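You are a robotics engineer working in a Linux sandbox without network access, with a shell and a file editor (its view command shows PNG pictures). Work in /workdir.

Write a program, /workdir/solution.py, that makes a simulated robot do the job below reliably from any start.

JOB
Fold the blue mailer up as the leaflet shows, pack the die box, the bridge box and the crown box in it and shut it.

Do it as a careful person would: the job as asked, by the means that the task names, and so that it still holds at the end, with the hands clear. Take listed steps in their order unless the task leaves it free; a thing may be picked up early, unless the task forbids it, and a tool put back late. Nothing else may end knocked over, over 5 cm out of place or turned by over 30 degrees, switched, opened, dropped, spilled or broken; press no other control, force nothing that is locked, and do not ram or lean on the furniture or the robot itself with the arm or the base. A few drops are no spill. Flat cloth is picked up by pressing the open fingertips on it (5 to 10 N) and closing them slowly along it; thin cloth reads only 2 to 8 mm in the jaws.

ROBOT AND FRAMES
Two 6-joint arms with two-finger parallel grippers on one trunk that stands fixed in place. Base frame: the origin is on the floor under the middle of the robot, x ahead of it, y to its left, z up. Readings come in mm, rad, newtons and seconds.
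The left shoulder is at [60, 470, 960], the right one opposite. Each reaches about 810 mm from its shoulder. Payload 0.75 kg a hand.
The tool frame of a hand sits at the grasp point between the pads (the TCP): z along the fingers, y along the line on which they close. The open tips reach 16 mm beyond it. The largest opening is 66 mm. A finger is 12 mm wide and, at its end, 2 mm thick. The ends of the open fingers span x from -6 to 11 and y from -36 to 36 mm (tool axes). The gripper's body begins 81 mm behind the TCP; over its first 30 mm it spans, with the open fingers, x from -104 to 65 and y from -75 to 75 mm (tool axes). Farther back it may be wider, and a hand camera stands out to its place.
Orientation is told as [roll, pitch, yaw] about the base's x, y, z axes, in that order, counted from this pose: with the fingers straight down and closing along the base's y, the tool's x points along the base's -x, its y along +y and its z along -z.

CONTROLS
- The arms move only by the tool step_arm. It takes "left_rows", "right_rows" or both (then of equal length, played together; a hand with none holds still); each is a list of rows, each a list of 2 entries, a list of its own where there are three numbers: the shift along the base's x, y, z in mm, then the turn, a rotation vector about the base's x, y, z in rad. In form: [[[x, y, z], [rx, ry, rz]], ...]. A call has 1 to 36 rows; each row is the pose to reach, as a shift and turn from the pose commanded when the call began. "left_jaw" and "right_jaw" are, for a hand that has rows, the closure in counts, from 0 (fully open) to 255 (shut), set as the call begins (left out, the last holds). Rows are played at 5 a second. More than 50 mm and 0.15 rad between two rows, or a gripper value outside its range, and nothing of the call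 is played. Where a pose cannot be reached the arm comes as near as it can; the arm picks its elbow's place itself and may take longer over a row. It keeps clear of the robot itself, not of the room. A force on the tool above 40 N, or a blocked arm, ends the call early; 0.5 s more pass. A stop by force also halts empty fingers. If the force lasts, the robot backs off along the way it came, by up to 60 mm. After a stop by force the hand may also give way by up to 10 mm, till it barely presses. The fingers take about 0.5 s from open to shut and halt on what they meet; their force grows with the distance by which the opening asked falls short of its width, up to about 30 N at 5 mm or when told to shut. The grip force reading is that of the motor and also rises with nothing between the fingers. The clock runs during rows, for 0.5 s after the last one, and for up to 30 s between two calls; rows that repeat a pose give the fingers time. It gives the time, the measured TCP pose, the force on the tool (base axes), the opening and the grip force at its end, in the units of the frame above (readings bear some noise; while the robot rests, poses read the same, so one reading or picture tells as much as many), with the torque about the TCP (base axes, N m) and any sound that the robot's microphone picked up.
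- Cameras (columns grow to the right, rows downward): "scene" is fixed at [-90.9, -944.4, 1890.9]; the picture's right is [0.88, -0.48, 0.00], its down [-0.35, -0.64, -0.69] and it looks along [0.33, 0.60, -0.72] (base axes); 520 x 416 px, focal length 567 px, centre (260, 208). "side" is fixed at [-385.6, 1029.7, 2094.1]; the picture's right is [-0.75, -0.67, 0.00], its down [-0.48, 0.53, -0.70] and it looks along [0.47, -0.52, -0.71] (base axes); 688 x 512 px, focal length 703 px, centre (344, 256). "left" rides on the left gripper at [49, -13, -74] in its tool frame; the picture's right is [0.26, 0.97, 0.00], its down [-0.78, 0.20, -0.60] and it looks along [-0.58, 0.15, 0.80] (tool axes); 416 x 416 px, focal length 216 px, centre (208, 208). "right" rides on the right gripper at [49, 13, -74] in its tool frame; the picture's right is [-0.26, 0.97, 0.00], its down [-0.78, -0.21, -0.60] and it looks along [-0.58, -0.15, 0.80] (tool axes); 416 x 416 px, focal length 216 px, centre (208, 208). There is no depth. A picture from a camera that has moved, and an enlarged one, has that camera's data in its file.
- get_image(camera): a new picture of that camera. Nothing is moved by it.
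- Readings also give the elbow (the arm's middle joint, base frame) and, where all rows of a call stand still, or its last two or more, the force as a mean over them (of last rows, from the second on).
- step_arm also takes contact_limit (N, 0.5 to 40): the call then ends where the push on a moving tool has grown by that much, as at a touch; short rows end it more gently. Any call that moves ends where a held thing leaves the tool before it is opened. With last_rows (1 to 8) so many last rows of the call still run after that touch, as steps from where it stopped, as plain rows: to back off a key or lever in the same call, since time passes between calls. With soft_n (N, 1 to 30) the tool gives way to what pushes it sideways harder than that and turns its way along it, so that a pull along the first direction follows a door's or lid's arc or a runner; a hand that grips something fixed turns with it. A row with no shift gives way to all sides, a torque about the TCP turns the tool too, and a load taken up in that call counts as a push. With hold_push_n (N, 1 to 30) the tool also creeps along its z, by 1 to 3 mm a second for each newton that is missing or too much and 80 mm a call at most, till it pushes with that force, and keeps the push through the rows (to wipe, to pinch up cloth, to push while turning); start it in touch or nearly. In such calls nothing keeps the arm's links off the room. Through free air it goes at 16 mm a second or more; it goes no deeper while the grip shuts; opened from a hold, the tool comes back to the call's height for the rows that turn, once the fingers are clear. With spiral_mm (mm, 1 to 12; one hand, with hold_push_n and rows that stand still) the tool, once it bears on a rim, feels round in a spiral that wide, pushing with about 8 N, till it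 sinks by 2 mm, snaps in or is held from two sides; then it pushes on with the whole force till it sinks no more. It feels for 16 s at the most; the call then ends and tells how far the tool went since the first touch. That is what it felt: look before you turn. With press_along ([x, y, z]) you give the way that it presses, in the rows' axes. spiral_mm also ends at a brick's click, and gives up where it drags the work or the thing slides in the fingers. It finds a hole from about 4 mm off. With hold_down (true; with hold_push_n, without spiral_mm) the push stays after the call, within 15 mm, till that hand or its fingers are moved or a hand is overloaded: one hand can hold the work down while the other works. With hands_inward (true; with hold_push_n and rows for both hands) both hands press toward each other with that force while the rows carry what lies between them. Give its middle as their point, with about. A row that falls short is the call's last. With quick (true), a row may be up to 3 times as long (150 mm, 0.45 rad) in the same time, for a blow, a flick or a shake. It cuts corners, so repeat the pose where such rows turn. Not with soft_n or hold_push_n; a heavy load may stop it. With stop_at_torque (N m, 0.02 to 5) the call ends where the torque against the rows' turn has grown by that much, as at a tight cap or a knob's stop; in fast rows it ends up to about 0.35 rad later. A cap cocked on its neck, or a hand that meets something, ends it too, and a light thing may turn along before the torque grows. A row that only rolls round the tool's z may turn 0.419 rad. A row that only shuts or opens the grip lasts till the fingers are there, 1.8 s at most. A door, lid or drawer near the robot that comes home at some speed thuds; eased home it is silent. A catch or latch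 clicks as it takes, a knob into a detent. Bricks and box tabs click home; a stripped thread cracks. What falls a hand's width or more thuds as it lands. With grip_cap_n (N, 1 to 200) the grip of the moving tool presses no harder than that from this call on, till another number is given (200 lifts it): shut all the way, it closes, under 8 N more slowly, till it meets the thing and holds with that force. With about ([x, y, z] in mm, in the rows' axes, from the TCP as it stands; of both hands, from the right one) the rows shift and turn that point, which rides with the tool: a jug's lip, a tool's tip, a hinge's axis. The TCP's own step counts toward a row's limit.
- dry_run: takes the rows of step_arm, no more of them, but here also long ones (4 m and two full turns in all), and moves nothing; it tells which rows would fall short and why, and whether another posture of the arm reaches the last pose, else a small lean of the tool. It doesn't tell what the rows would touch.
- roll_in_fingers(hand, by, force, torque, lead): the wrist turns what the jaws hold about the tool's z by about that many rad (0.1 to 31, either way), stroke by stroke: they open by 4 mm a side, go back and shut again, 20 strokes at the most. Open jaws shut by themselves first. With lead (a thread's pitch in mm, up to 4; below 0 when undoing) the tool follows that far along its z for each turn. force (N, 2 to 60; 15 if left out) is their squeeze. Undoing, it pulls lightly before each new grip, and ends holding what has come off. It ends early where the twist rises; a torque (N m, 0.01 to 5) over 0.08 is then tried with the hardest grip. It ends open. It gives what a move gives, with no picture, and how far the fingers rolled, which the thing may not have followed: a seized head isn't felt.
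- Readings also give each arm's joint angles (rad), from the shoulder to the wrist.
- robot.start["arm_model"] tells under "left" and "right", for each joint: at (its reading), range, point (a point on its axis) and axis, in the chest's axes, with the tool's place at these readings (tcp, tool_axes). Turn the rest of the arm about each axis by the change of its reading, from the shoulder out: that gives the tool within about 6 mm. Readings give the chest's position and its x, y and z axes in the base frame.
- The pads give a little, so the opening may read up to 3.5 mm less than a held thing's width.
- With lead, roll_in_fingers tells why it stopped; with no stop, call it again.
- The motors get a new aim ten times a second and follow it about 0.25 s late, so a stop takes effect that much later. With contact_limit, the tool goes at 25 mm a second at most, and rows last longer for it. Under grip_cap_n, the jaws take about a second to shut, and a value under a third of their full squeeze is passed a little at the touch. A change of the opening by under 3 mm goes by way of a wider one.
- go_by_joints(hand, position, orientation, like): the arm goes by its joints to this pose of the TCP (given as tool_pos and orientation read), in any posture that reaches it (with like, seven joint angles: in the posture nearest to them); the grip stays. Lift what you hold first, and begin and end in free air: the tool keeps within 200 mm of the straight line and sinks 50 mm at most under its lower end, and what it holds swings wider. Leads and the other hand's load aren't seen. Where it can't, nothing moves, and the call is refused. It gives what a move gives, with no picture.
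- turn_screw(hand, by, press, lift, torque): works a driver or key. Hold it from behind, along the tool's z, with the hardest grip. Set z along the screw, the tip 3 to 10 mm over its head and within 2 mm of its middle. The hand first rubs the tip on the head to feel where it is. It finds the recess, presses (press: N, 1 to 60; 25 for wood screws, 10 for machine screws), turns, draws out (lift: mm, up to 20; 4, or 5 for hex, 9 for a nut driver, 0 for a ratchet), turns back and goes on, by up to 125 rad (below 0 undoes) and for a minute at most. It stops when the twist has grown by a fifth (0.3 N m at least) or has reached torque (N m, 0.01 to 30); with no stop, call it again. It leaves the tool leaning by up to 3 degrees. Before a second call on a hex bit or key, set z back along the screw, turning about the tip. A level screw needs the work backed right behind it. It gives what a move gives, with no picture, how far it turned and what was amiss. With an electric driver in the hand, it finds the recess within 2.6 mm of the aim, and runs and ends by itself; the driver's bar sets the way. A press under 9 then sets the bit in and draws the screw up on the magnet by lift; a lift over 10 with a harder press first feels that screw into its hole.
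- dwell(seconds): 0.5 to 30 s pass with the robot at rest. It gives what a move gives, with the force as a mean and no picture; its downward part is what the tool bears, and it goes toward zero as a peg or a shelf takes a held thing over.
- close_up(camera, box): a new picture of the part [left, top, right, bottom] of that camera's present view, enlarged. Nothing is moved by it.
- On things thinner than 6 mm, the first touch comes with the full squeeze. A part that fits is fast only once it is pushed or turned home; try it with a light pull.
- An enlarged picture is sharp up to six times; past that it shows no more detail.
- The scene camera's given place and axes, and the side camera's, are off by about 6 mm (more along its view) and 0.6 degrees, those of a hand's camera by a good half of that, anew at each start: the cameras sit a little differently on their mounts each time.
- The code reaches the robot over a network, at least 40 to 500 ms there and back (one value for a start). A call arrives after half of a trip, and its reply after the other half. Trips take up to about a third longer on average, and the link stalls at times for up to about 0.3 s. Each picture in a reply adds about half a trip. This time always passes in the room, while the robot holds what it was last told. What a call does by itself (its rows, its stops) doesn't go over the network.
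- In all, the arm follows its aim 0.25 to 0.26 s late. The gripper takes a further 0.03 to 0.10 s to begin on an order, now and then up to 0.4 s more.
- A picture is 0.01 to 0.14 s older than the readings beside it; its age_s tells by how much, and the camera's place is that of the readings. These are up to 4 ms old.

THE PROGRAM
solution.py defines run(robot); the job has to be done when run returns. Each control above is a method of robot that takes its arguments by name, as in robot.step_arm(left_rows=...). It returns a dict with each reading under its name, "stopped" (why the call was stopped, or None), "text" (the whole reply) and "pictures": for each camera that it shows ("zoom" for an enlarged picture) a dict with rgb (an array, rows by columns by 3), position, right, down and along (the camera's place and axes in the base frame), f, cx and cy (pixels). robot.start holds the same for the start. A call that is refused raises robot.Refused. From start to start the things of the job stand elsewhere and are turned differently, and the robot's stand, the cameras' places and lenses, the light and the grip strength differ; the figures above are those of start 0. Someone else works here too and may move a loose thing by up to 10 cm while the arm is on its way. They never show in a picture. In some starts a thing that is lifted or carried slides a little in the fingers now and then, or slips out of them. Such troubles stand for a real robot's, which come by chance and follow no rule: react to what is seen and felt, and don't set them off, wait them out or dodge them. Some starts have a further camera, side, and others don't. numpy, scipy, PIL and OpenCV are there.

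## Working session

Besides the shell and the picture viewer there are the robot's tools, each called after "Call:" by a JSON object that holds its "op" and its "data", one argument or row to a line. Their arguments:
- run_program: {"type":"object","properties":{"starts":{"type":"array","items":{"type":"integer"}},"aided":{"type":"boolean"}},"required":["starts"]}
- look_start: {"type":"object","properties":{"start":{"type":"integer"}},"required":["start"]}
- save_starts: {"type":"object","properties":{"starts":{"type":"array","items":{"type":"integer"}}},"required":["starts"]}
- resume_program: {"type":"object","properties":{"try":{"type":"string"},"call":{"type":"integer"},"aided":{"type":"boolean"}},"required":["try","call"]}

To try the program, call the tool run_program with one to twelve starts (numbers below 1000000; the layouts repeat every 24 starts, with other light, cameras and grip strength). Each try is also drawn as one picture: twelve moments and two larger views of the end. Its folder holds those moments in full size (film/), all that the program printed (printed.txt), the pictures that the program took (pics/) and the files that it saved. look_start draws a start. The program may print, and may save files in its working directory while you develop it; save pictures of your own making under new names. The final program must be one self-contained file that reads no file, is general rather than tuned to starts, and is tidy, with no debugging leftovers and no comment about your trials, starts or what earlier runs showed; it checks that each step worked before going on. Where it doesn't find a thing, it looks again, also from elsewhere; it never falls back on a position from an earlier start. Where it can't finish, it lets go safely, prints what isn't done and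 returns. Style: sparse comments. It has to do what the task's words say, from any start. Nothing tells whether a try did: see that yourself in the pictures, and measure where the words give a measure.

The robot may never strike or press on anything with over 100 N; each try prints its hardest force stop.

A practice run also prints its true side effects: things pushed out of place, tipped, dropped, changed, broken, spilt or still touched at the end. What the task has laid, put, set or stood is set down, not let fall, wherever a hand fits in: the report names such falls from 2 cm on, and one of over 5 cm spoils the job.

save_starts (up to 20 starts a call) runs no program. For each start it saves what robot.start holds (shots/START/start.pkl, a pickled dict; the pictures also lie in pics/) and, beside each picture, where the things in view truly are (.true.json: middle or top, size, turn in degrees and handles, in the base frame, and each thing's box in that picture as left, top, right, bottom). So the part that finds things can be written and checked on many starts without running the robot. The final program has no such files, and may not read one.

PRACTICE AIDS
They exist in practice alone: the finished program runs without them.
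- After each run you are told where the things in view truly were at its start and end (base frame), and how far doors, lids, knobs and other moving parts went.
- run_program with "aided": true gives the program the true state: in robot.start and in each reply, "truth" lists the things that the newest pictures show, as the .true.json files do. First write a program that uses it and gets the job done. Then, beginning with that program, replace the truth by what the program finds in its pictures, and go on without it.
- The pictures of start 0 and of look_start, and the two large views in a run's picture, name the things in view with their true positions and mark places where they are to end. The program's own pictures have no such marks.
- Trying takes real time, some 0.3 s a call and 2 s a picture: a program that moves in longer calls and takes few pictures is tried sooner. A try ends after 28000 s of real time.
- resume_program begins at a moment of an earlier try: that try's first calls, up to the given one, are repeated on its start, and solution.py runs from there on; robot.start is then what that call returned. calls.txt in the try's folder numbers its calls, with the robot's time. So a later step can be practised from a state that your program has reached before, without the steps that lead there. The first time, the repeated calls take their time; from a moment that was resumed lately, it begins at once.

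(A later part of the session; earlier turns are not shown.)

```bash
cd /workdir; cat src/task.py; cat src/arm.py
```

```text
# ---------------------------------------------------------------- the job
BRACES = (0, -20), (0, -60), (0, -110), (0, -195), (-40, -210)
NUDGES = np.array([(0, 0, 0), (7, 0, 0), (-9, 0, 0), (0, -12, 0), (0, 12, 0), (0, 0, 0.07), (0, 0, -0.07)])


class Job(Mover):
    def __init__(self, robot):
        super().__init__(robot)
        self.tries, self.cramped, self.station = collections.Counter(), False, None

    def survey(self):
        """Finds the boxes, their board and the table's bounds."""
        centre, seen = np.array([480, -110, TABLE]), []
        for views in self.sights(centre):
            seen += views
            for name in set(BOXES) - set(self.blocks):
                self.notice(name, views, centre, 330)
            if len(self.blocks) == len(BOXES) and len(seen) > len(self.trusted):
                break
        else:
            raise Trouble('the boxes were not all found')
        middle = np.mean([block.p for block in self.blocks.values()], 0)
        self.notice('board', seen, middle, 40) or self.find('board', middle, 60)
        self.lay_out(*table_edges(seen, self.mailer)[::2])

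    def lay_out(self, near, right):
        """Chooses where the mailer is to lie (x, y, yaw) for each part of the work."""
        self.near, self.right_edge, self.home = near, right, self.blocks['board']
        print('   bounds', near, right)
        x = np.clip(near + 100, 362, 382)
        self.places = {'flat': (406, 150, 0.14), 'sides': (x, 120 - 0.25 * (x - 368), 0.09),
                       'right lock': (360, 100, 0.09), 'packing': (366, 58, 0.15), 'lid': (362, 130, 0.08)}

    @property
    def place(self):
        return self.places[self.station] + NUDGES[self.tries[self.station] % len(NUDGES)]

    def astray(self, shift, twist):
        x, y, yaw = self.place
        return np.linalg.norm(self.mailer.p[:2] - [x, y]) > shift or abs(self.mailer.yaw - yaw) > np.radians(twist)

    def achieved(self, part, seen):
        if seen:
            self.done.add(part)
        return part in self.done

    def lies_low(self, name, step):
        """Whether a panel is still too flat for a finger to get under its edge."""
        return self.mailer[name] < (16 if self.tries[step] < 3 else 11)

    def locked(self, s):
        return self.clicks >= 2 or self.mailer['outer', s] > 80

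    def fastened(self, part, s):
        """Whether a side has been pressed home: its tabs have clicked, or it has stood three presses."""
        if part not in self.done and self.locked(s) and self.presses >= (1 if self.clicks >= 2 else 3):
            self.done.add(part)
            self.fast.update(zip(side_parts(s), (89.5, 85, 95, 89.5, 89.5)))
            self.clicks = self.presses = 0
        return part in self.done

    def clearing(self):
        """Each stage gives its next step, as a name, an action and its arguments, or nothing once it is done."""
        (x, y, yaw), board = self.places['sides'], self.blocks['board']
        awkward = self.awkward([Mailer(*self.places['flat']), Mailer(x - 6, y - 8, yaw)])

        def fault(z, yaw):
            normal = np.exp(1j * yaw) * np.sign(((flat(self.home.p) - z) * np.exp(-1j * yaw)).real)
            stranded = (self.displaced(z, yaw) > 14) & ~self.can_touch(z - 46 * normal, normal, 28)
            overhang = np.maximum(0, -self.inland(rim(z, yaw))).mean(-1)
            return 3 * awkward(z, yaw) + 0.1 * self.displaced(z, yaw) + 40 * stranded + overhang

        name = 'push the board aside'
        if not self.achieved(name, awkward(*board.spot) < 6 or self.tries[name] == 6):
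            return name, self.push_board, self.left, fault

    def tidying(self):
        if 'board moved' in self.done and self.displaced(*self.blocks['board'].spot) > 14:
            return 'push the board back', self.push_board, self.left, lambda z, yaw: 2 * self.displaced(z, yaw)

    def creasing(self):
        m, arm, self.station = self.mailer, self.left, 'flat'
        if m['back'] > 15:
            return
        flat = max(abs(m['front_ear', s]) for s in (1, -1)) < 20
        if self.lies_low(HANDLE, 'raise the left back ear'):
            return 'raise the left back ear', self.flip, arm, HANDLE, [(84, 137.3)]
        if m[HANDLE] < 79:
            return 'fold the left back ear', self.sweep, arm, HANDLE, 84, 137.3, BRACES, 176
        if m['front_ear', -1] > -45 and self.astray(20, 7):
            return 'bring the blank into place', self.shift, arm, *self.place
        if m['inner', 1] < 29 and m['front'] < 11:
            return 'raise the left inner wall', self.flip, arm, ('inner', 1), [(0, 223.2)]
        if self.lies_low('front', 'raise the front wall'):
            return 'raise the front wall', self.flip, arm, 'front', [(-121.5, v) for v in (25, -25, -50)]
        if m['front'] < 61 and flat:
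            return 'fold the front wall', self.sweep, arm, 'front', -121.5, 30, [(45, -60), (40, -75), (30, -110), (20, -135)], 149
        if m['front_ear', 1] < 66:
            return 'fold the left front ear', self.twist_ear, arm, 1, 160, [(10, -195)]
        if m['front_ear', -1] > -45:
            return 'prop the front wall on its right ear', self.twist_ear, arm, -1, -135, [(40, -200)]
        self.station = 'sides'
        if self.astray(10, 4):
            return 'move the blank between the hands', self.shift, arm, *self.place
        return 'fold the back wall', self.raise_back, arm

    def closing(self, arm, s):
        side = arm.name
        if not self.locked(s):
            return f'lock the {side} side', self.lock, arm, s
        return f'press the {side} side home', self.seat, arm, s

    def left_side(self):
        m, arm, self.station = self.mailer, self.left, 'sides'
        if self.fastened('left side', 1):
            return
        if not self.locked(1):
            if not self.holder:
                if self.astray(18, 7):
                    return 'move the blank between the hands', self.shift, arm, *self.place
                return 'take the back wall again', self.raise_back, arm
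            if m['outer', 1] < 33:
                return 'fold the left outer wall', self.hook, arm, 1
            if m['back'] < 80:
                return 'stand the back wall up', self.lean_back, self.right, 87
            if m['top', 1] < 30:
                return 'fold the left wall top', self.crimp, arm, 1
        return self.closing(arm, 1)

    def held_by(self, arm):
        """The step that gets the front wall into this hand, or frees both hands."""
        if self.holder and self.holder is not arm:
            return 'let go of the mailer', self.release, self.holder, *self.place
        if arm and not self.holder:
            if self.astray(22, 9):
                return f'bring the mailer into place for the {self.station}', self.shift, self.left, *self.place
            return f'steady the mailer from the {arm.name}', self.steady, arm, *self.place

    def right_side(self):
        m, arm = self.mailer, self.right
        if self.fastened('right side', -1):
            return self.fast.update(front=84, back=84)
        if 'right side folded' in self.done:
            self.station = 'right lock'
        if step := self.held_by(self.left):
            return step
        if not self.locked(-1):
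            for ear in ('back_ear', 'front_ear'):
                if m[ear, -1] < 75:
                    return f"fold the right {ear.replace('_', ' ')}", self.push_round, arm, (ear, -1)
            if min(m['outer', -1], m['top', -1]) < 28:
                return 'fold the right side', self.overturn, arm, -1
            self.done.add('right side folded')
            self.station = 'right lock'
            if self.astray(9, 5) and self.tries['draw the mailer to the right hand'] < 2:
                return 'draw the mailer to the right hand', self.bring, self.left, *self.place
        return self.closing(arm, -1)

    def packing(self):
        self.station = 'packing'
        for name in BOXES:
            if not self.achieved(name, name in self.blocks and self.inside(self.blocks[name].p)):
                if step := self.held_by(None):
                    return step
                if self.astray(18, 8):
                    return 'bring the mailer to the boxes', self.shift, self.left, *self.place
                return f'pack the {name}', self.pack, self.right, name

    def shutting(self):
        m, self.station = self.mailer, 'lid'
        for name in BOXES:
            self.blocks.pop(name, None)
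        if self.achieved('lid', 'lid pressed' in self.done and m['lid'] + m['back'] > 174):
            return
        if m['lid'] > 78:
            return 'press the lid home', self.press_lid, self.left
        if m['tuck'] < 30 and m['lid'] < 20:
            return self.held_by(self.left) or ('fold the tuck flap', self.fold_tuck, self.right)
        for arm in self.right, self.left:
            if m['wing', arm.side] < 82 and m['lid'] < 20:
                return self.held_by(self.other(arm)) or (f'fold the {arm.name} wing', self.push_round, arm, ('wing', arm.side))
        if step := self.held_by(None):
            return step
        if self.astray(25, 10) and m['lid'] < 20 and self.tries['bring the mailer back into place'] < 2:
            return 'bring the mailer back into place', self.shift, self.left, *self.place
        return 'shut the lid', self.shut, self.left

    def next_step(self):
        for stage in self.clearing, self.creasing, self.left_side, self.right_side, self.packing, self.shutting, self.tidying:
            if step := stage():
                if self.cramped:
                    return self.held_by(None) or (f'make room to {step[0]}', self.shift, self.left, *self.place)
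                return step

    def advance(self, name, action, arm, *arguments):
        """Does a step and looks at what came of it."""
        self.tries[name] += 1
        if self.tries[name] > (12 if action in (self.release, self.push_board) else 6):
            raise Trouble(f'could not {name}')
        print(name)
        self.touched, self.cramped = [], self.cramped and action == self.release
        before, holder = self.mailer.copy(), self.holder
        try:
            moved, shift = action(arm, *arguments), 6
            spread = 0.1 if self.guesses and action != self.shut else 0.22
        except Trouble as trouble:
            print(f'could not {name}: {trouble}')
            self.cramped = isinstance(trouble, NoWay) and action != self.shift and self.mailer[HANDLE] > 50
            self.tries[self.station] += isinstance(trouble, NoWay) and (action == self.shift or not self.astray(7, 3))
            self.get_clear(*(hand for hand in self.arms if not (hand is holder is self.holder and hand.width > 0.7)))
            bent = [crease for crease in NAMES if abs(self.mailer[crease] - before[crease]) > 8]
            self.guesses = [{}, {crease: before[crease] for crease in bent}] if bent else []
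            moved, shift, spread = {crease: self.mailer[crease] for crease in {*self.touched, *bent}}, 12, 0.4
        if action != self.pack:
            self.look(self.other(self.holder) if self.holder else arm, moved, shift, spread)

    def prepare(self):
        self.find_blank()
        self.calibrate()
        self.park(*self.arms)
        self.calibrate_fixed()
        self.survey()
        self.look(self.left)

    def work(self):
        while step := self.next_step():
            self.advance(*step)
        self.done.add('board')

    def finish(self):
        """Lets go, takes the hands away and tells what is left undone."""
        for arm in self.arms:
            with contextlib.suppress(Trouble):
                self.get_clear(arm)
            with contextlib.suppress(Trouble):
                self.travel(arm, *self.parking(arm), OPEN)
        parts = {'left side': 'locking the left side', 'right side': 'locking the right side',
                 **{name: f'packing the {name}' for name in BOXES}, 'lid': 'shutting the lid'}
        if 'board moved' in self.done:
            parts['board'] = 'putting the board back'
        left = [words for part, words in parts.items() if part not in self.done]
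        print('not done: ' + ', '.join(left) if left else 'the mailer is folded, packed and shut')


def run(robot):
    job = Job(robot)
    try:
        job.prepare()
        job.work()
    except Trouble as trouble:
        print(f'giving up: {trouble}')
    finally:
        job.finish()
# ---------------------------------------------------------------- the arms
TOOL_DOWN = np.diag([-1.0, 1, -1])
TIP = np.array([3.2, 0, 16.0])
OPEN = 66.0


def _spin(axis, a):
    c, s = np.cos(a), np.sin(a)
    return np.array({'x': [[1, 0, 0], [0, c, -s], [0, s, c]], 'y': [[c, 0, s], [0, 1, 0], [-s, 0, c]],
                     'z': [[c, -s, 0], [s, c, 0], [0, 0, 1]]}[axis])


def pointing(heading, dip=90, roll=0):
    """Tool axes with the fingers at this heading and dip; without roll they close level, across the heading."""
    heading, dip, roll = np.radians([heading, dip, roll])
    return _spin('z', heading) @ _spin('y', dip - np.pi / 2) @ TOOL_DOWN @ _spin('z', roll)


# The hand's body as blocks (low and high corner), from the fingertips: slide rail, both cameras, wrist.
BLOCKS = np.array([((-22, -78, -127), (22, 78, -97)), ((22, -20, -110), (62, 20, -82)),
                   ((-108, -22, -161), (-30, 22, -116)), ((-30, -30, -230), (30, 30, -127))], float)
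BODY = np.array([(x, y, z) for low, high in BLOCKS
                 for x in np.linspace(low[0], high[0], 3) for y in np.linspace(low[1], high[1], 2 + int(high[1] / 20))
                 for z in np.linspace(low[2], high[2], 2 + int((high[2] - low[2]) / 40))])


def hand_points(p, R, width):
    fingers = [(x * (5 + 0.345 * d), s * (width / 2 + y), -d) for d in (0, 15, 30, 50, 70)
               for x in (-1, 1) for s in (1, -1) for y in (0.1 * d, 2.2 + 0.43 * d)]
    return p + np.vstack([BODY, fingers]) @ R.T


def body_gap(points, p, R):
    local = ((points - p) @ R)[:, None]
    return np.sqrt((np.maximum(np.maximum(BLOCKS[:, 0] - local, local - BLOCKS[:, 1]), 0) ** 2).sum(2).min(initial=1e6))


def finger_gap(points, p, R, width):
    x, y, z = ((points - p) @ R).T
    d, y = np.clip(-z, 0, 72), np.abs(y) - width / 2
    outside = [np.abs(x) - 5 - 0.345 * d, np.maximum(0.1 * d - y, y - 2.2 - 0.43 * d), np.maximum(z, -97 - z)]
    return np.sqrt((np.maximum(outside, 0) ** 2).sum(0).min(initial=1e6))


class Arm:
    """One arm. Joints: azimuth, shoulder, elbow, forearm roll, wrist pitch, wrist roll.

    Its poses are those of the point midway between the fingertips, corrected by the calibration."""
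    LOW = np.array([-3.0, -1.7, 0.55, -2.95, 0.25, -2.95])
    HIGH = np.array([3.0, 1.2, 3.0, 2.95, 2.1, 2.95])
    STIFFNESS = np.array([43, 265, 227, 10.4, 37, 10.4])
    UPPER, FORE, HAND = 305.94, 300.0, 199.7
    BEND = np.arctan2(60, 300)
    FLANGE = np.array([[0, 0, 1.0], [0, 1, 0], [-1, 0, 0]])

    def __init__(self, name, start):
        self.name, self.side = name, 1 if name == 'left' else -1
        self.shoulder = np.array(start['chest position']) + [60, 470 * self.side, 0]
        self.offset, self.mount = np.zeros(6), np.zeros(6)
        self.read(start)
        self.restart(self.tool(self.q))

    def read(self, reply):
        s = -self.side
        self.q = np.array(reply[self.name + '_joint angles'])[[0, 1, 3, 4, 5, 6]] * [s, 1, 1, s, 1, s]
        self.width = reply[self.name + '_grip_width']
        self.told = (np.array(reply[self.name + '_tool_pos']),
                     Rotation.from_euler('xyz', reply[self.name + '_orientation']).as_matrix() @ TOOL_DOWN)

    def restart(self, sent):
        self.sent, self.goal = sent, self.q.copy()
        self.way, self.trim, self.force = np.zeros(6), np.zeros(6), np.zeros(3)

    def chain(self, q):
        """Elbow, wrist and the tool's axes."""
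        R = _spin('z', q[0])
        elbow = self.shoulder + R @ _spin('y', q[1] + self.BEND)[:, 2] * self.UPPER
        R = R @ _spin('y', q[1] + q[2] - np.pi / 2)
        return elbow, elbow + R[:, 0] * self.FORE, R @ _spin('x', q[3]) @ _spin('y', q[4]) @ _spin('x', q[5]) @ self.FLANGE

    def tool(self, q):
        _, wrist, R = self.chain(q)
        return wrist + R[:, 2] * self.HAND, R

    def pose(self, q):
        p, R = self.tool(q + self.offset)
        return p + R @ TIP, R

    @property
    def p(self):
        return self.pose(self.q)[0]

    @property
    def R(self):
        return self.pose(self.q)[1]

    @property
    def aim(self):
        return self.pose(self.goal)

    def swing(self, R):
        return np.linalg.norm(rotvec(R @ self.aim[1].T))

    def joints(self, p, R):
        d = p - R @ TIP - R[:, 2] * self.HAND - self.shoulder
        a, b, reach = self.UPPER, self.FORE, np.linalg.norm(d)
        lift = np.arccos(np.clip((a * a + reach * reach - b * b) / (2 * a * reach), -1, 1))
        bend = np.arccos(np.clip((reach * reach - a * a - b * b) / (2 * a * b), -1, 1))
        q = [np.arctan2(d[1], d[0]), np.arctan2(np.hypot(d[0], d[1]), d[2]) - lift - self.BEND, bend + self.BEND]
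        W = (_spin('z', q[0]) @ _spin('y', q[1] + q[2] - np.pi / 2)).T @ R @ self.FLANGE.T
        wrist = [np.arctan2(W[1, 0], -W[2, 0]), np.arccos(np.clip(W[0, 0], -1, 1)), np.arctan2(W[0, 1], W[0, 2])]
        return np.array(q + wrist) - self.offset

    def room(self, poses):
        """How far, in rad, these poses in a row stay from the joints' limits."""
        q = np.unwrap([self.joints(*pose[:2]) for pose in poses], axis=0)
        return min((q - self.LOW).min(), (self.HIGH - q).min())

    def torque(self, q, force):
        here = self.pose(q)[0]
        return np.array([(self.pose(q + 1e-3 * e)[0] - here) @ force for e in np.eye(6)])

    def command(self, q, force):
        """Takes q as the next goal; gives the pose to ask for, allowing for sag, friction and a force to exert."""
        elbow, wrist, R = self.chain(q)
        out = np.array([np.cos(q[0]), np.sin(q[0]), 0])
        upper, fore, hand = (elbow - self.shoulder) @ out, (wrist - elbow) @ out, R[:, 2] @ out
        sag = np.array([0, 0.0564 * upper + 0.0386 * fore + 2.84 * hand, 0.0273 * fore + 2 * hand, 0, 0, 0])
        sag[3:5] = 5 * np.hypot(*R[:2, 2]) * np.array([0, np.cos(q[3])])
        friction = np.array([5.4, 0.5 + 0.53 * abs(sag[1]), 6.9, 2.5, 2.2, 5.0])
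        spring = self.torque(q, force) / self.STIFFNESS if force.any() else 0
        self.way = np.clip(self.way + (q - self.goal) / 0.0015, -1, 1)
        self.trim *= np.exp(-np.abs(q - self.goal) / 0.15)
        self.goal, self.force = q, force
        return self.tool(q + (self.way * friction - sag) / 1000 + spring + self.trim)

    def between(self, a, b, t):
        """The pose at share t of the way between two sets of joint angles."""
        (p0, R0), (p1, R1) = self.pose(a), self.pose(b)
        if np.abs(b - a)[3:].max() < 0.8:
            R = turn(t * rotvec(R1 @ R0.T)) @ R0
        else:
            R = self.pose(a + t * (b - a))[1]
        return p0 + t * (p1 - p0), R

    def balls(self):
        elbow, wrist, _ = self.chain(self.q + self.offset)
        hand = hand_points(self.p, self.R, self.width)
        links = np.vstack([np.linspace(self.shoulder, elbow, 10), np.linspace(elbow, wrist, 10)])
        return [(links, 75), (hand[:len(BODY)], 30), (hand[len(BODY):], 16)]

    def camera(self, picture):
        """Where the hand's camera is said to sit, in tool axes."""
        p, R = self.told
        axes = np.column_stack([picture['right'], picture['down'], picture['along']])
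        return (np.array(picture['position']) - p) @ R, Rotation.from_matrix(R.T @ axes).as_matrix()


def counts(width):
    return int(np.interp(width, [0, 0.5, 4, 14, 25, 45, 56, OPEN], [255, 250, 240, 200, 160, 80, 40, 0]))


class Body:
    """Both arms, moved along fingertip poses (place, axes) or (place, axes, force to exert)."""

    def __init__(self, robot):
        self.robot, self.clicks = robot, 0
        self.left, self.right = self.arms = [Arm(name, robot.start) for name in ('left', 'right')]

    def call(self, control, **arguments):
        try:
            reply = getattr(self.robot, control)(**arguments)
        except self.robot.Refused as refusal:
            raise Trouble(f'{control} was refused: {refusal}') from None
        self.clicks += reply.get('text', '').count('click')
        if 'left_tool_pos' in reply:
            for arm in self.arms:
                arm.read(reply)
        return reply

    def jump(self, arm, p, R):
        """Goes by the joints, in free air; afterwards the commanded pose is known for sure."""
        q = arm.joints(p, R)
        p, R = arm.tool(q)
        s = -arm.side
        self.call('go_by_joints', hand=arm.name, position=p.tolist(), like=np.insert(q * [s, 1, 1, s, 1, s], 2, 0).tolist(),
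                  orientation=Rotation.from_matrix(R @ TOOL_DOWN).as_euler('xyz').tolist())
        arm.restart((p, R))

    def move(self, paths, speed=140, jaws=None, rest=0, **options):
        """paths: for each arm a list of poses; the arms go through theirs in step. jaws: openings in mm."""
        plans = {arm: [] for arm in paths}
        for k in range(max(map(len, paths.values()))):
            legs, rows = {}, 1
            for arm, path in paths.items():
                p, R, *force = path[min(k, len(path) - 1)]
                q0, f0 = plans[arm][-1] if plans[arm] else (arm.goal, arm.force)
                q = arm.joints(np.asarray(p, float), R)
                if np.linalg.norm(arm.pose(q)[0] - p) > 3:
                    raise Trouble(f'the {arm.name} arm cannot reach {np.round(p)}')
                legs[arm] = q0, q, f0, np.array(force[0] if force else np.zeros(3), float)
                probes = [arm.between(q0, q, t) for t in np.linspace(0, 1, 5)]
                swing = 4 * max(np.linalg.norm(rotvec(b[1] @ a[1].T)) for a, b in zip(probes, probes[1:]))
                rows = max(rows, swing / min(0.115, speed / 700), np.linalg.norm(p - probes[0][0]) / (speed / 5),
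                           np.linalg.norm(legs[arm][3] - f0) / 4)
            rows = int(np.ceil(rows))
            for arm, (q0, q, f0, f) in legs.items():
                plans[arm] += [(arm.joints(*arm.between(q0, q, t)), f0 + t * (f - f0)) for t in np.arange(1, rows + 1) / rows]
        poses = {arm: [arm.command(*step) for step in plan + plan[-1:] * rest] for arm, plan in plans.items()}
        options.update({arm.name + '_jaw': counts(width) for arm, width in (jaws or {}).items()})
        self.play(poses, options)

    def play(self, poses, options):
        def gap(a, b):
            return max(np.linalg.norm(a[0] - b[0]) / 48, np.linalg.norm(rotvec(a[1] @ b[1].T)) / 0.145)

        while any(poses.values()):
            rows, last = {arm: [] for arm in poses}, {arm: arm.sent for arm in poses}
            for _ in range(36):
                if not any(poses.values()) or any(r and np.linalg.norm(r[-1][1]) > 2.8 for r in rows.values()):
                    break
                share = 1 / np.ceil(max(gap(poses[arm][0], last[arm]) for arm in poses) + 1e-9)
                for arm in poses:
                    (p0, R0), (p, R) = last[arm], poses[arm].pop(0) if share == 1 else poses[arm][0]
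                    p, R = last[arm] = p0 + share * (p - p0), turn(share * rotvec(R @ R0.T)) @ R0
                    rows[arm].append([(p - arm.sent[0]).tolist(), rotvec(R @ arm.sent[1].T).tolist()])
            reply = self.call('step_arm', **{arm.name + '_rows': rows[arm] for arm in rows}, **options)
            short = [key for key in reply if 'out of reach' in key or 'short' in key]
            for arm in poses:
                arm.sent = last[arm]
            if reply['stopped'] or short and any(np.linalg.norm(arm.told[0] - arm.sent[0]) > 20 for arm in poses):
                for arm in poses:
                    arm.restart(arm.told)
                    arm.sent = arm.command(arm.q, arm.force)
                raise Stopped(f"a move was cut short: {reply['stopped'] or short[0]}")

    def settle(self, *arms, within=1.2):
        """Works off what the joints still lack of their goals."""
        for _ in range(3):
            poses = {}
            for arm in arms:
                if np.linalg.norm(arm.p - arm.aim[0]) > within:
                    lack = arm.goal - arm.q
                    off = np.abs(lack) > 0.0012
                    onward = np.sign(lack) * arm.way > 0.5
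                    arm.trim += np.clip(lack, -0.03, 0.03) * (off & onward)
                    arm.way = np.where(off, np.sign(lack), arm.way)
                    poses[arm] = [arm.command(arm.goal, arm.force)]
            if not poses:
                break
            self.play(poses, {})

    def grip(self, arm, width, **options):
        self.move({arm: [(*arm.aim, arm.force)]}, jaws={arm: width}, rest=1, **options)
```

```bash
cd /workdir; sed -n 305,530p src/job.py
```

```text
        """States of the mailer on the way to another place."""
        states, spin = [], (yaw - m.yaw + np.pi) % (2 * np.pi) - np.pi
        for t, up in ((0, 0), (0.05, 2), (0.5, 2), (1, 2), (1, 0)):
            states.append(m.copy())
            states[-1].p, states[-1].R = m.p + np.r_[t * ([x, y] - m.p[:2]), up], turn(t * spin * UP) @ m.R
        return states

    def shift(self, arm, *place):
        """Slides the mailer to this place by its front wall or, failing that, by its ear or a locked side."""
        m, holds = self.mailer, []
        if m['front'] > 50:
            holds.append((arm, 'front', [(-101, v) for v in (25, -25, 45)], (0, -15, 15, -30, 30), ()))
        if m['outer', 1] < 60:
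            holds.append((arm, HANDLE, [(95, 115)], (-90, -75, -105, -60, -120, -135, -150), ()))
        for hand in self.arms:
            if m['outer', hand.side] > 80:
                holds.append((hand, ('outer', hand.side), [(u, 136 * hand.side) for u in (-15, -35)],
                              [-90 * hand.side + k for k in ANY_SIDE], side_parts(hand.side)))
        for hand, name, spots, headings, touch in holds:
            states = self.slide(m.folded({'front': max(80, m['front'])} if name == 'front' else {}), *place)
            with contextlib.suppress(NoWay):
                self.carry(hand, self.take(hand, name, spots, headings, states, (), touch, 30 if name == 'front' else 36))
                self.unpinch(hand)
                return {'front': m['front']}
        raise NoWay('no hand can get hold of the mailer')

    def twist_ear(self, arm, s, most, holds):
        """Pinches a front ear from above and turns it this far; it springs back about half of the way."""
        ear, leaned, rest = ('front_ear', s), self.mailer['front'], 0.565 * (most - 14 * np.sign(most))
        states = self.between({'front': 88}, {'front': 88, ear: most}, 8)
        steps = self.take(arm, ear, [(-100, 123 * s)], (0, -15 * s, 15 * s), states, holds, ['front'], width=26)
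        self.carry(arm, steps)
        self.carry(arm, [step for step in steps[::-1] if abs(step[2][ear] - most) < abs(rest - most) + 8])
        self.unpinch(arm, 16, 35)
        return {ear: rest, 'front': max(leaned, 80 * (most < 0))}

    def hook(self, arm, s):
        """Pinches a side by its inner wall and lifts the outer wall with it."""
        inner, top, outer = ('inner', s), ('top', s), ('outer', s)
        self.mailer[inner] = min(self.mailer[inner] + 20, max(self.mailer[inner], 55))
        for bent in (50, 38, 26):
            states = self.between({}, {outer: 4, inner: 80}, 2) + self.between({outer: 4, inner: 80}, {outer: 92, inner: bent}, 5)[1:]
            states.append(self.mailer.folded({outer: 47, inner: 42}))
            try:
                steps = self.take(arm, inner, [(0, 205 * s)], [-90 * s + k for k in ANY_SIDE], states, (),
                                  [top, ('front_ear', s), ('back_ear', s)], 58)
            except NoWay:
                continue
            print('   hook', bent)
            self.carry(arm, steps, 60)
            self.unpinch(arm)
            return {outer: 45, inner: 40}
        raise NoWay('the side wall is out of reach')

    def push_round(self, arm, flap):
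        """Pushes a standing ear or wing round against its wall with the shut fingers."""
        m, (kind, s) = self.mailer, flap
        angles = np.r_[m[flap] - 18, np.linspace(m[flap], 176, int((176 - m[flap]) / 22) + 1)]
        rim, spot = EDGES[EDGES[:, 0] == INDEX[flap], 1:3], {'front_ear': -101, 'back_ear': 97, 'wing': 178}[kind]
        give = np.interp(angles, (m[flap], m[flap] + 20, 176), (0, 8, -11)) * (kind == 'wing')
        states = [m.folded({flap: angle, 'lid': m['lid'] + bend}) for angle, bend in zip(angles, give)]

        def plan(R):
            poses = []
            for state in states:
                axes, origin = (part[INDEX[flap]] for part in state.frames())
                p = origin + axes @ [spot, 122 * s, -CARD / 2 - 3]
                while finger_gap(origin + rim @ axes[:, :2].T, p, R, 0) < 1.5:
                    p = p - axes[:, 2]
                poses.append((p, R))
            return poses, [m] + states[1:]

        if kind == 'front_ear':
            options = leaning(arm, m.R[:, 0], (0, 6, 12, 18), [s * k for k in (15, 25, 5, 35)])
        else:
            best = 65 if kind == 'back_ear' else 55
            options = [(abs(k - best) + abs(dip - 33) + abs(roll) / 20, pointing(np.degrees(m.yaw) - s * k, dip, roll))
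                       for k in (35, 45, 55, 65, 75) for dip in (16, 22, 28, 35, 45) for roll in (0, 45, -45, 90, -90, 135, -135)]
        poses = plan(self.arrange(arm, options, plan, 0, [flap, PANELS[flap][0]]))[0]
        p, R = poses[0]
        self.travel(arm, p - 35 * R[:, 2], R, 0)
        self.move({arm: poses}, speed=60, rest=1)
        self.glimpse('pushed', arm, flap, 'lid', 'back')
        self.move({arm: poses[:-5:-1] + [(poses[-4][0] - 70 * R[:, 2], R)]}, speed=80)
        return {flap: 90}

    def steady(self, arm, *place):
        """Takes the mailer to this place by one end of its front wall, and keeps it there."""
        s, front = arm.side, 84 if self.mailer['outer', -1] > 80 else 87
        states = self.slide(self.mailer.folded({'front': front}), *place)
        self.carry(arm, self.take(arm, 'front', [(-102, 54 * s), (-101, 48 * s)], [-s * k for k in (30, 40, 20, 10)], states, (),
                                  width=26, rolls=[90 + 90 * s]))
        p, R = arm.aim
        self.move({arm: [(p - UP, R, -6 * UP)]})
        self.holder = arm
        return {'front': front}

    def fold_tuck(self, arm):
        """Folds the tuck flap no further than it has to go: its spring is what keeps the lid shut."""
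        s, states = arm.side, self.between({}, {'lid': -4, 'tuck': 95}, 6)
        steps = self.take(arm, 'tuck', [(258, 58 * s)], [-s * k for k in (90, 100, 80, 110, 70)], states, width=40)
        self.carry(arm, steps)
        self.glimpse('tuck', arm, 'tuck', 'lid', 'back')
        self.carry(arm, steps[:2:-1])
        self.unpinch(arm, 24, 40)
        return {'tuck': 47, 'lid': 0}

    def pin(self, arm):
        """Holds the mailer down by the ridge of a side, clear of the wing."""
        m, s = self.mailer, arm.side

        def plan(R):
            p = m.at(0, 83.5 * s, WALL + 1.5) + sole(R)
            return [(p + 10 * UP, R), (p - UP, R)], [m, m]

        options = leaning(arm, -s * m.R[:, 1], (38, 32, 45, 55), (0, 10, -10, 20, -20))
        above, on = plan(self.arrange(arm, options, plan, 0, [*side_parts(s), ('wing', s)]))[0]
        self.travel(arm, *above, 0)
        self.settle(arm)
        self.move({arm: [(*on, -4 * UP), (*on, -19 * UP)]}, speed=20)
        self.glimpse('pinned', arm, 'lid', 'back')
        self.holder = arm

    def shut(self, arm):
        """The front finger leads the tuck flap in behind the front wall; then the rear one presses the lid down."""
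        self.pin(self.other(arm))
        m, back = self.mailer, self.mailer.R[:, 0]
        level, start = 180 - m['back'], m['lid']
        way = [(start, m['tuck'] - 22), (start, m['tuck']), (start + 4, max(66, m['tuck']))]
        way += [(level - gape, tuck) for gape, tuck in ((78, 74), (66, 77), (55, 83), (45, 93), (38, 102), (29, 101), (22, 97)) if level - gape > start + 8]
        states = [m.folded({'lid': lid, 'tuck': tuck}) for lid, tuck in way]

        def plan(R):
            poses = []
            for state in states:
                tip = state.on('tuck', 231.3 + 43, 10, -CARD / 2)
                axes, origin = (part[INDEX['lid']] for part in state.frames())
                for lean in range(0, 30, 2):
                    pose = behind(tip + sole(R), turn(np.radians(lean) * np.cross(back, UP)) @ R, back, OPEN)
                    if (origin - (2 * pose[0] - tip - 2 * sole(R))) @ axes[:, 2] > CARD / 2:
                        break
                poses.append(pose)
            poses.append(behind(m.at(-50, 10, WALL + 5) + sole(R), turn(np.radians(-3) * np.cross(back, UP)) @ R, back, OPEN))
            return poses, [m] + states[1:] + [m.folded({'lid': level - 3, 'tuck': 85})]

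        options = leaning(arm, back, (0,), (0, 8, -8, 16))
        poses = plan(self.arrange(arm, options, plan, OPEN, ['tuck', 'lid', 'front']))[0]
        self.travel(arm, *poses[0], OPEN)
        for done, (pose, (lid, tuck)) in enumerate(zip(poses[1:], way[1:] + [(level, 0)]), 1):
            push = np.interp(level - lid, (0, 22, 38, 55), (0, 3, 2, 0)) * back - (1.5 if tuck else 4) * UP
            self.move({arm: [(*pose, push)]}, speed=40)
            self.glimpse('in', arm, 'lid', 'tuck', 'back')
            if 30 < level - lid < 70:
                self.settle(arm, within=2.5)
                self.glimpse('settled', arm, 'lid', 'tuck', 'back')
            if jammed := np.linalg.norm(arm.p - pose[0]) > 13:
                break
        # A lid that is not down is wedged between the fingers, and comes free only the way it went in.
        p, R = pose
        self.move({arm: poses[done::-1] if jammed else [(p + 10 * UP, R), (p + 150 * UP - 50 * back, R)]}, speed=80)
        self.glimpse('free', arm, 'lid', 'tuck')
        self.let_go(self.holder)
        self.stand_back(self.holder)
        self.holder = None
        self.guesses = [{'lid': level - 1, 'tuck': 81}, {'lid': 48, 'tuck': 58}, {'lid': 25, 'tuck': 65}]
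        return self.guesses[0]

    def press_lid(self, arm):
        m = self.mailer
        R = pointing(bearing(m.p - arm.shoulder), 80)
        height = max(WALL, m.local(m.on('lid', 210, 0))[2] - 6)
        self.press(arm, m.at(-25, 0, height) + sole(R), R, 7)
        self.glimpse('press', arm, 'lid', 'tuck', 'front', 'back')
        self.let_go(arm, 40)
        self.done.add('lid pressed')
        return {'lid': 180 - m['back']}

    def raise_back(self, arm):
        """One hand raises the back wall by its ear; the other takes it over, stands it up and keeps it so."""
        other = self.other(arm)
        if self.mailer['back'] > 30:
            with contextlib.suppress(NoWay):
                self.take_back(other)
                return self.lean_back(other, 68)
        for most, ear in itertools.product((84, 78, 72, 66), (80, 72)):
            try:
                self.carry(arm, self.take(arm, HANDLE, [(99, 116)], (-105, -115, -125, -135, -145),
                                          self.between({HANDLE: ear}, {'back': most, HANDLE: ear}, 6), BASE_HOLDS))
                break
            except NoWay:
                continue
        else:
            raise NoWay('the back ear is out of reach')
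        p, R = arm.aim
        self.move({arm: [(p - UP, R, -4 * UP)]})
        self.holder = arm
        self.glimpse('raised', arm, 'back', 'front', HANDLE)
        self.look(other, {'back': most, HANDLE: ear}, spread=0.1)
        self.take_back(other)
        self.glimpse('taken', other, 'back', 'front', HANDLE)
        self.unpinch(arm)
        return {**self.lean_back(other, 68), HANDLE: 84}

    def take_back(self, arm):
        states = [self.mailer.folded({'back': a}) for a in (self.mailer['back'], 68, 87)]
        p, R, m = self.take(arm, 'back', [(u, -74) for u in (92, 98, 104)], (112, 118, 124, 106), states, (),
                            [('back_ear', -1), ('wing', -1)])[0]
        axes, origin = (part[INDEX['back']] for part in m.frames())
        self.holder, self.grasp = arm, ((p - origin) @ axes, axes.T @ R)

    def lean_back(self, arm, degrees):
        """Sets the angle of the pinched back wall, and presses the mailer down by it."""
        poses = []
        for m in self.between({}, {'back': degrees}, 2)[1:]:
            axes, origin = (part[INDEX['back']] for part in m.frames())
            poses.append((origin + axes @ self.grasp[0] - UP, axes @ self.grasp[1], -6 * axes[:, 0]))
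        self.move({arm: poses}, speed=50)
        return {'back': degrees}

    def overturn(self, arm, s):
        """While the other hand tips the mailer, one finger gets under a side; it pushes that up and over the ears."""
        m, other, inward = self.mailer, self.other(arm), -s * self.mailer.R[:, 1]
        inner, top, outer = ('inner', s), ('top', s), ('outer', s)
        tip, foot = turn(np.radians(7) * s * m.R[:, 0]), m.at(0, -s * HALF_V, 0)
        tipped = m.copy()
        tipped.p, tipped.R = foot + tip @ (m.p - foot), tip @ m.R
```

```bash
cd /workdir; cat lg.py; python lg.py 116_start43 'pack' 60 | cut -c1-260
```

```text
# python lg.py RUN [from-regex] [n] [-v]: compact log
import sys,re
a=[x for x in sys.argv[1:] if x!='-v']; v='-v' in sys.argv
L=open(f'runs/{a[0]}/log.txt').read().split('\n')
if len(a)>1: L=L[next(i for i,l in enumerate(L) if re.search(a[1],l)):]
if not v: L=[l for l in L if not l.startswith('  ') or l.startswith(('  saw','   !!','       Counter','  spot'))]
print('\n'.join(re.sub(r'\s+',' ',l)[:200] if l.startswith(' ') else l[:200] for l in L[:int(a[2]) if len(a)>2 else 999]))
pack the die box
 spot die box [633.9 -36.9 745. ] 130 e[0.9 2.1] 0 z755.0 tilt0
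 saw z33 #569 t934 [361.6 59.3] 9.9 e[ 33.6 -100.7 0.5] 7.9 0.06
 saw z34 #569 t934 [331.9 163.8] 1.8 e[3.9 3.8 0.5] -0.2 0.58
the die box was not packed: the mailer has moved
 spot die box [634.9 -38.3 745. ] 129 e[1.9 2.7] -0 z755.0 tilt0
bring the mailer to the boxes
 saw z35 #591 t971 [363.7 59.4] 8.4 e[3.7 4.4 0.5] 0.4 0.56 li=95(91)
pack the die box
 spot die box [633.7 -38.5 745. ] 130 e[0.7 2.5] 0 z755.0 tilt0
 saw z36 #610 t999 [356. 64.4] 7.1 e[ 35. -163.6 0.5] 7.1 0.06
 saw z37 #610 t999 [325.8 239.3] 0.5 e[ 4.8 11.3 0.5] 0.5 0.30
 saw z38 #614 t999 [355.9 64.4] 7.1 e[ 34.9 -163.6 0.5] 7.1 0.06
 saw z39 #614 t999 [325.3 239.3] 0.6 e[ 4.3 11.3 0.5] 0.6 0.30
 saw z40 #618 t999 [355.7 64.3] 6.8 e[ 34.7 -163.7 0.5] 6.8 0.06
 saw z41 #618 t999 [325. 239.2] 0.6 e[ 4. 11.2 0.5] 0.6 0.28
the die box was not packed: the mailer was lost from sight
 spot die box [635.6 -39.2 745. ] 128 e[1.6 3.8] 0 z755.0 tilt0
pack the die box
 spot die box [636.7 -39.7 745. ] 129 e[2.7 3.3] 1 z755.0 tilt0
 saw z42 #645 t1050 [356.8 64.6] 7.7 e[ 35.8 -163.4 0.5] 7.7 0.06
 saw z43 #645 t1050 [326.1 239.2] 0.7 e[ 5.1 11.2 0.5] 0.7 0.31
 saw z44 #649 t1050 [357.3 63.7] 7.6 e[ 36.3 -164.3 0.5] 7.6 0.06
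 saw z45 #649 t1050 [325.9 239.3] 0.8 e[ 4.9 11.3 0.5] 0.8 0.31
 saw z46 #653 t1050 [357.1 64.1] 7.6 e[ 36.1 -163.9 0.5] 7.6 0.06
 saw z47 #653 t1050 [326. 239.] 0.7 e[ 5. 11. 0.5] 0.7 0.31 lt=85(88)
the die box was not packed: the mailer was lost from sight
 spot die box [636.7 -42.6 745. ] 128 e[1.7 2.4] 0 z755.0 tilt0
pack the die box
 spot die box [638.1 -41.5 745. ] 129 e[3.1 3.5] 1 z755.0 tilt0
 saw z48 #677 t1099 [357. 64.] 7.5 e[ 36. -164. 0.5] 7.5 0.06
 saw z49 #677 t1099 [325.7 239. ] 0.6 e[ 4.7 11. 0.5] 0.6 0.31
 saw z50 #681 t1099 [356.3 64.3] 6.8 e[ 35.3 -163.7 0.5] 6.8 0.06
 saw z51 #681 t1099 [325.5 237.9] 0.6 e[4.5 9.9 0.5] 0.6 0.29
 saw z52 #685 t1099 [356.7 65. ] 7.5 e[ 35.7 -163. 0.5] 7.5 0.06
 saw z53 #685 t1099 [325.8 239.1] 0.6 e[ 4.8 11.1 0.5] 0.6 0.29
the die box was not packed: the mailer was lost from sight
 spot die box [637.5 -42.7 745. ] 129 e[1.5 3.3] -0 z755.0 tilt0
pack the die box
 spot die box [639.6 -41.7 745. ] 129 e[3.6 4.3] -0 z755.0 tilt0
 saw z54 #709 t1148 [357. 65.2] 7.7 e[ 36. -162.8 0.5] 7.7 0.06
 saw z55 #709 t1148 [325.5 239. ] 0.4 e[ 4.5 11. 0.5] 0.4 0.30
 saw z56 #713 t1148 [357.1 64.6] 7.6 e[ 36.1 -163.4 0.5] 7.6 0.06
 saw z57 #713 t1148 [325.5 237.7] 0.7 e[4.5 9.7 0.5] 0.7 0.30
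 saw z58 #717 t1148 [357.1 64.7] 7.5 e[ 36.1 -163.3 0.5] 7.5 0.06
 saw z59 #717 t1148 [325.6 238.9] 0.5 e[ 4.6 10.9 0.5] 0.5 0.30
the die box was not packed: the mailer was lost from sight
 spot die box [641. -43.5 745. ] 128 e[3. 3.5] -1 z755.0 tilt0
pack the die box
 spot die box [639.7 -44.5 745. ] 130 e[1.7 2.5] 1 z755.0 tilt0
 saw z60 #742 t1198 [356.9 64.4] 7.4 e[ 35.9 -163.6 0.5] 7.4 0.07
 saw z61 #742 t1198 [325.5 241. ] 0.4 e[ 4.5 13. 0.5] 0.4 0.29
 saw z62 #746 t1198 [356.9 64.5] 7.8 e[ 35.9 -163.5 0.5] 7.8 0.07
 saw z63 #746 t1198 [325.9 240.7] 0.3 e[ 4.9 12.7 0.5] 0.3 0.28
 saw z64 #750 t1198 [357. 64.6] 7.4 e[ 36. -163.4 0.5] 7.4 0.07
 saw z65 #750 t1198 [325.4 240.9] 0.4 e[ 4.4 12.9 0.5] 0.4 0.29
the die box was not packed: the mailer was lost from sight
 spot die box [643. -44.9 745. ] 125 e[2. 3.1] -0 z755.0 tilt0
Traceback (most recent call last):
<run_path>.Trouble: could not pack the die box
```

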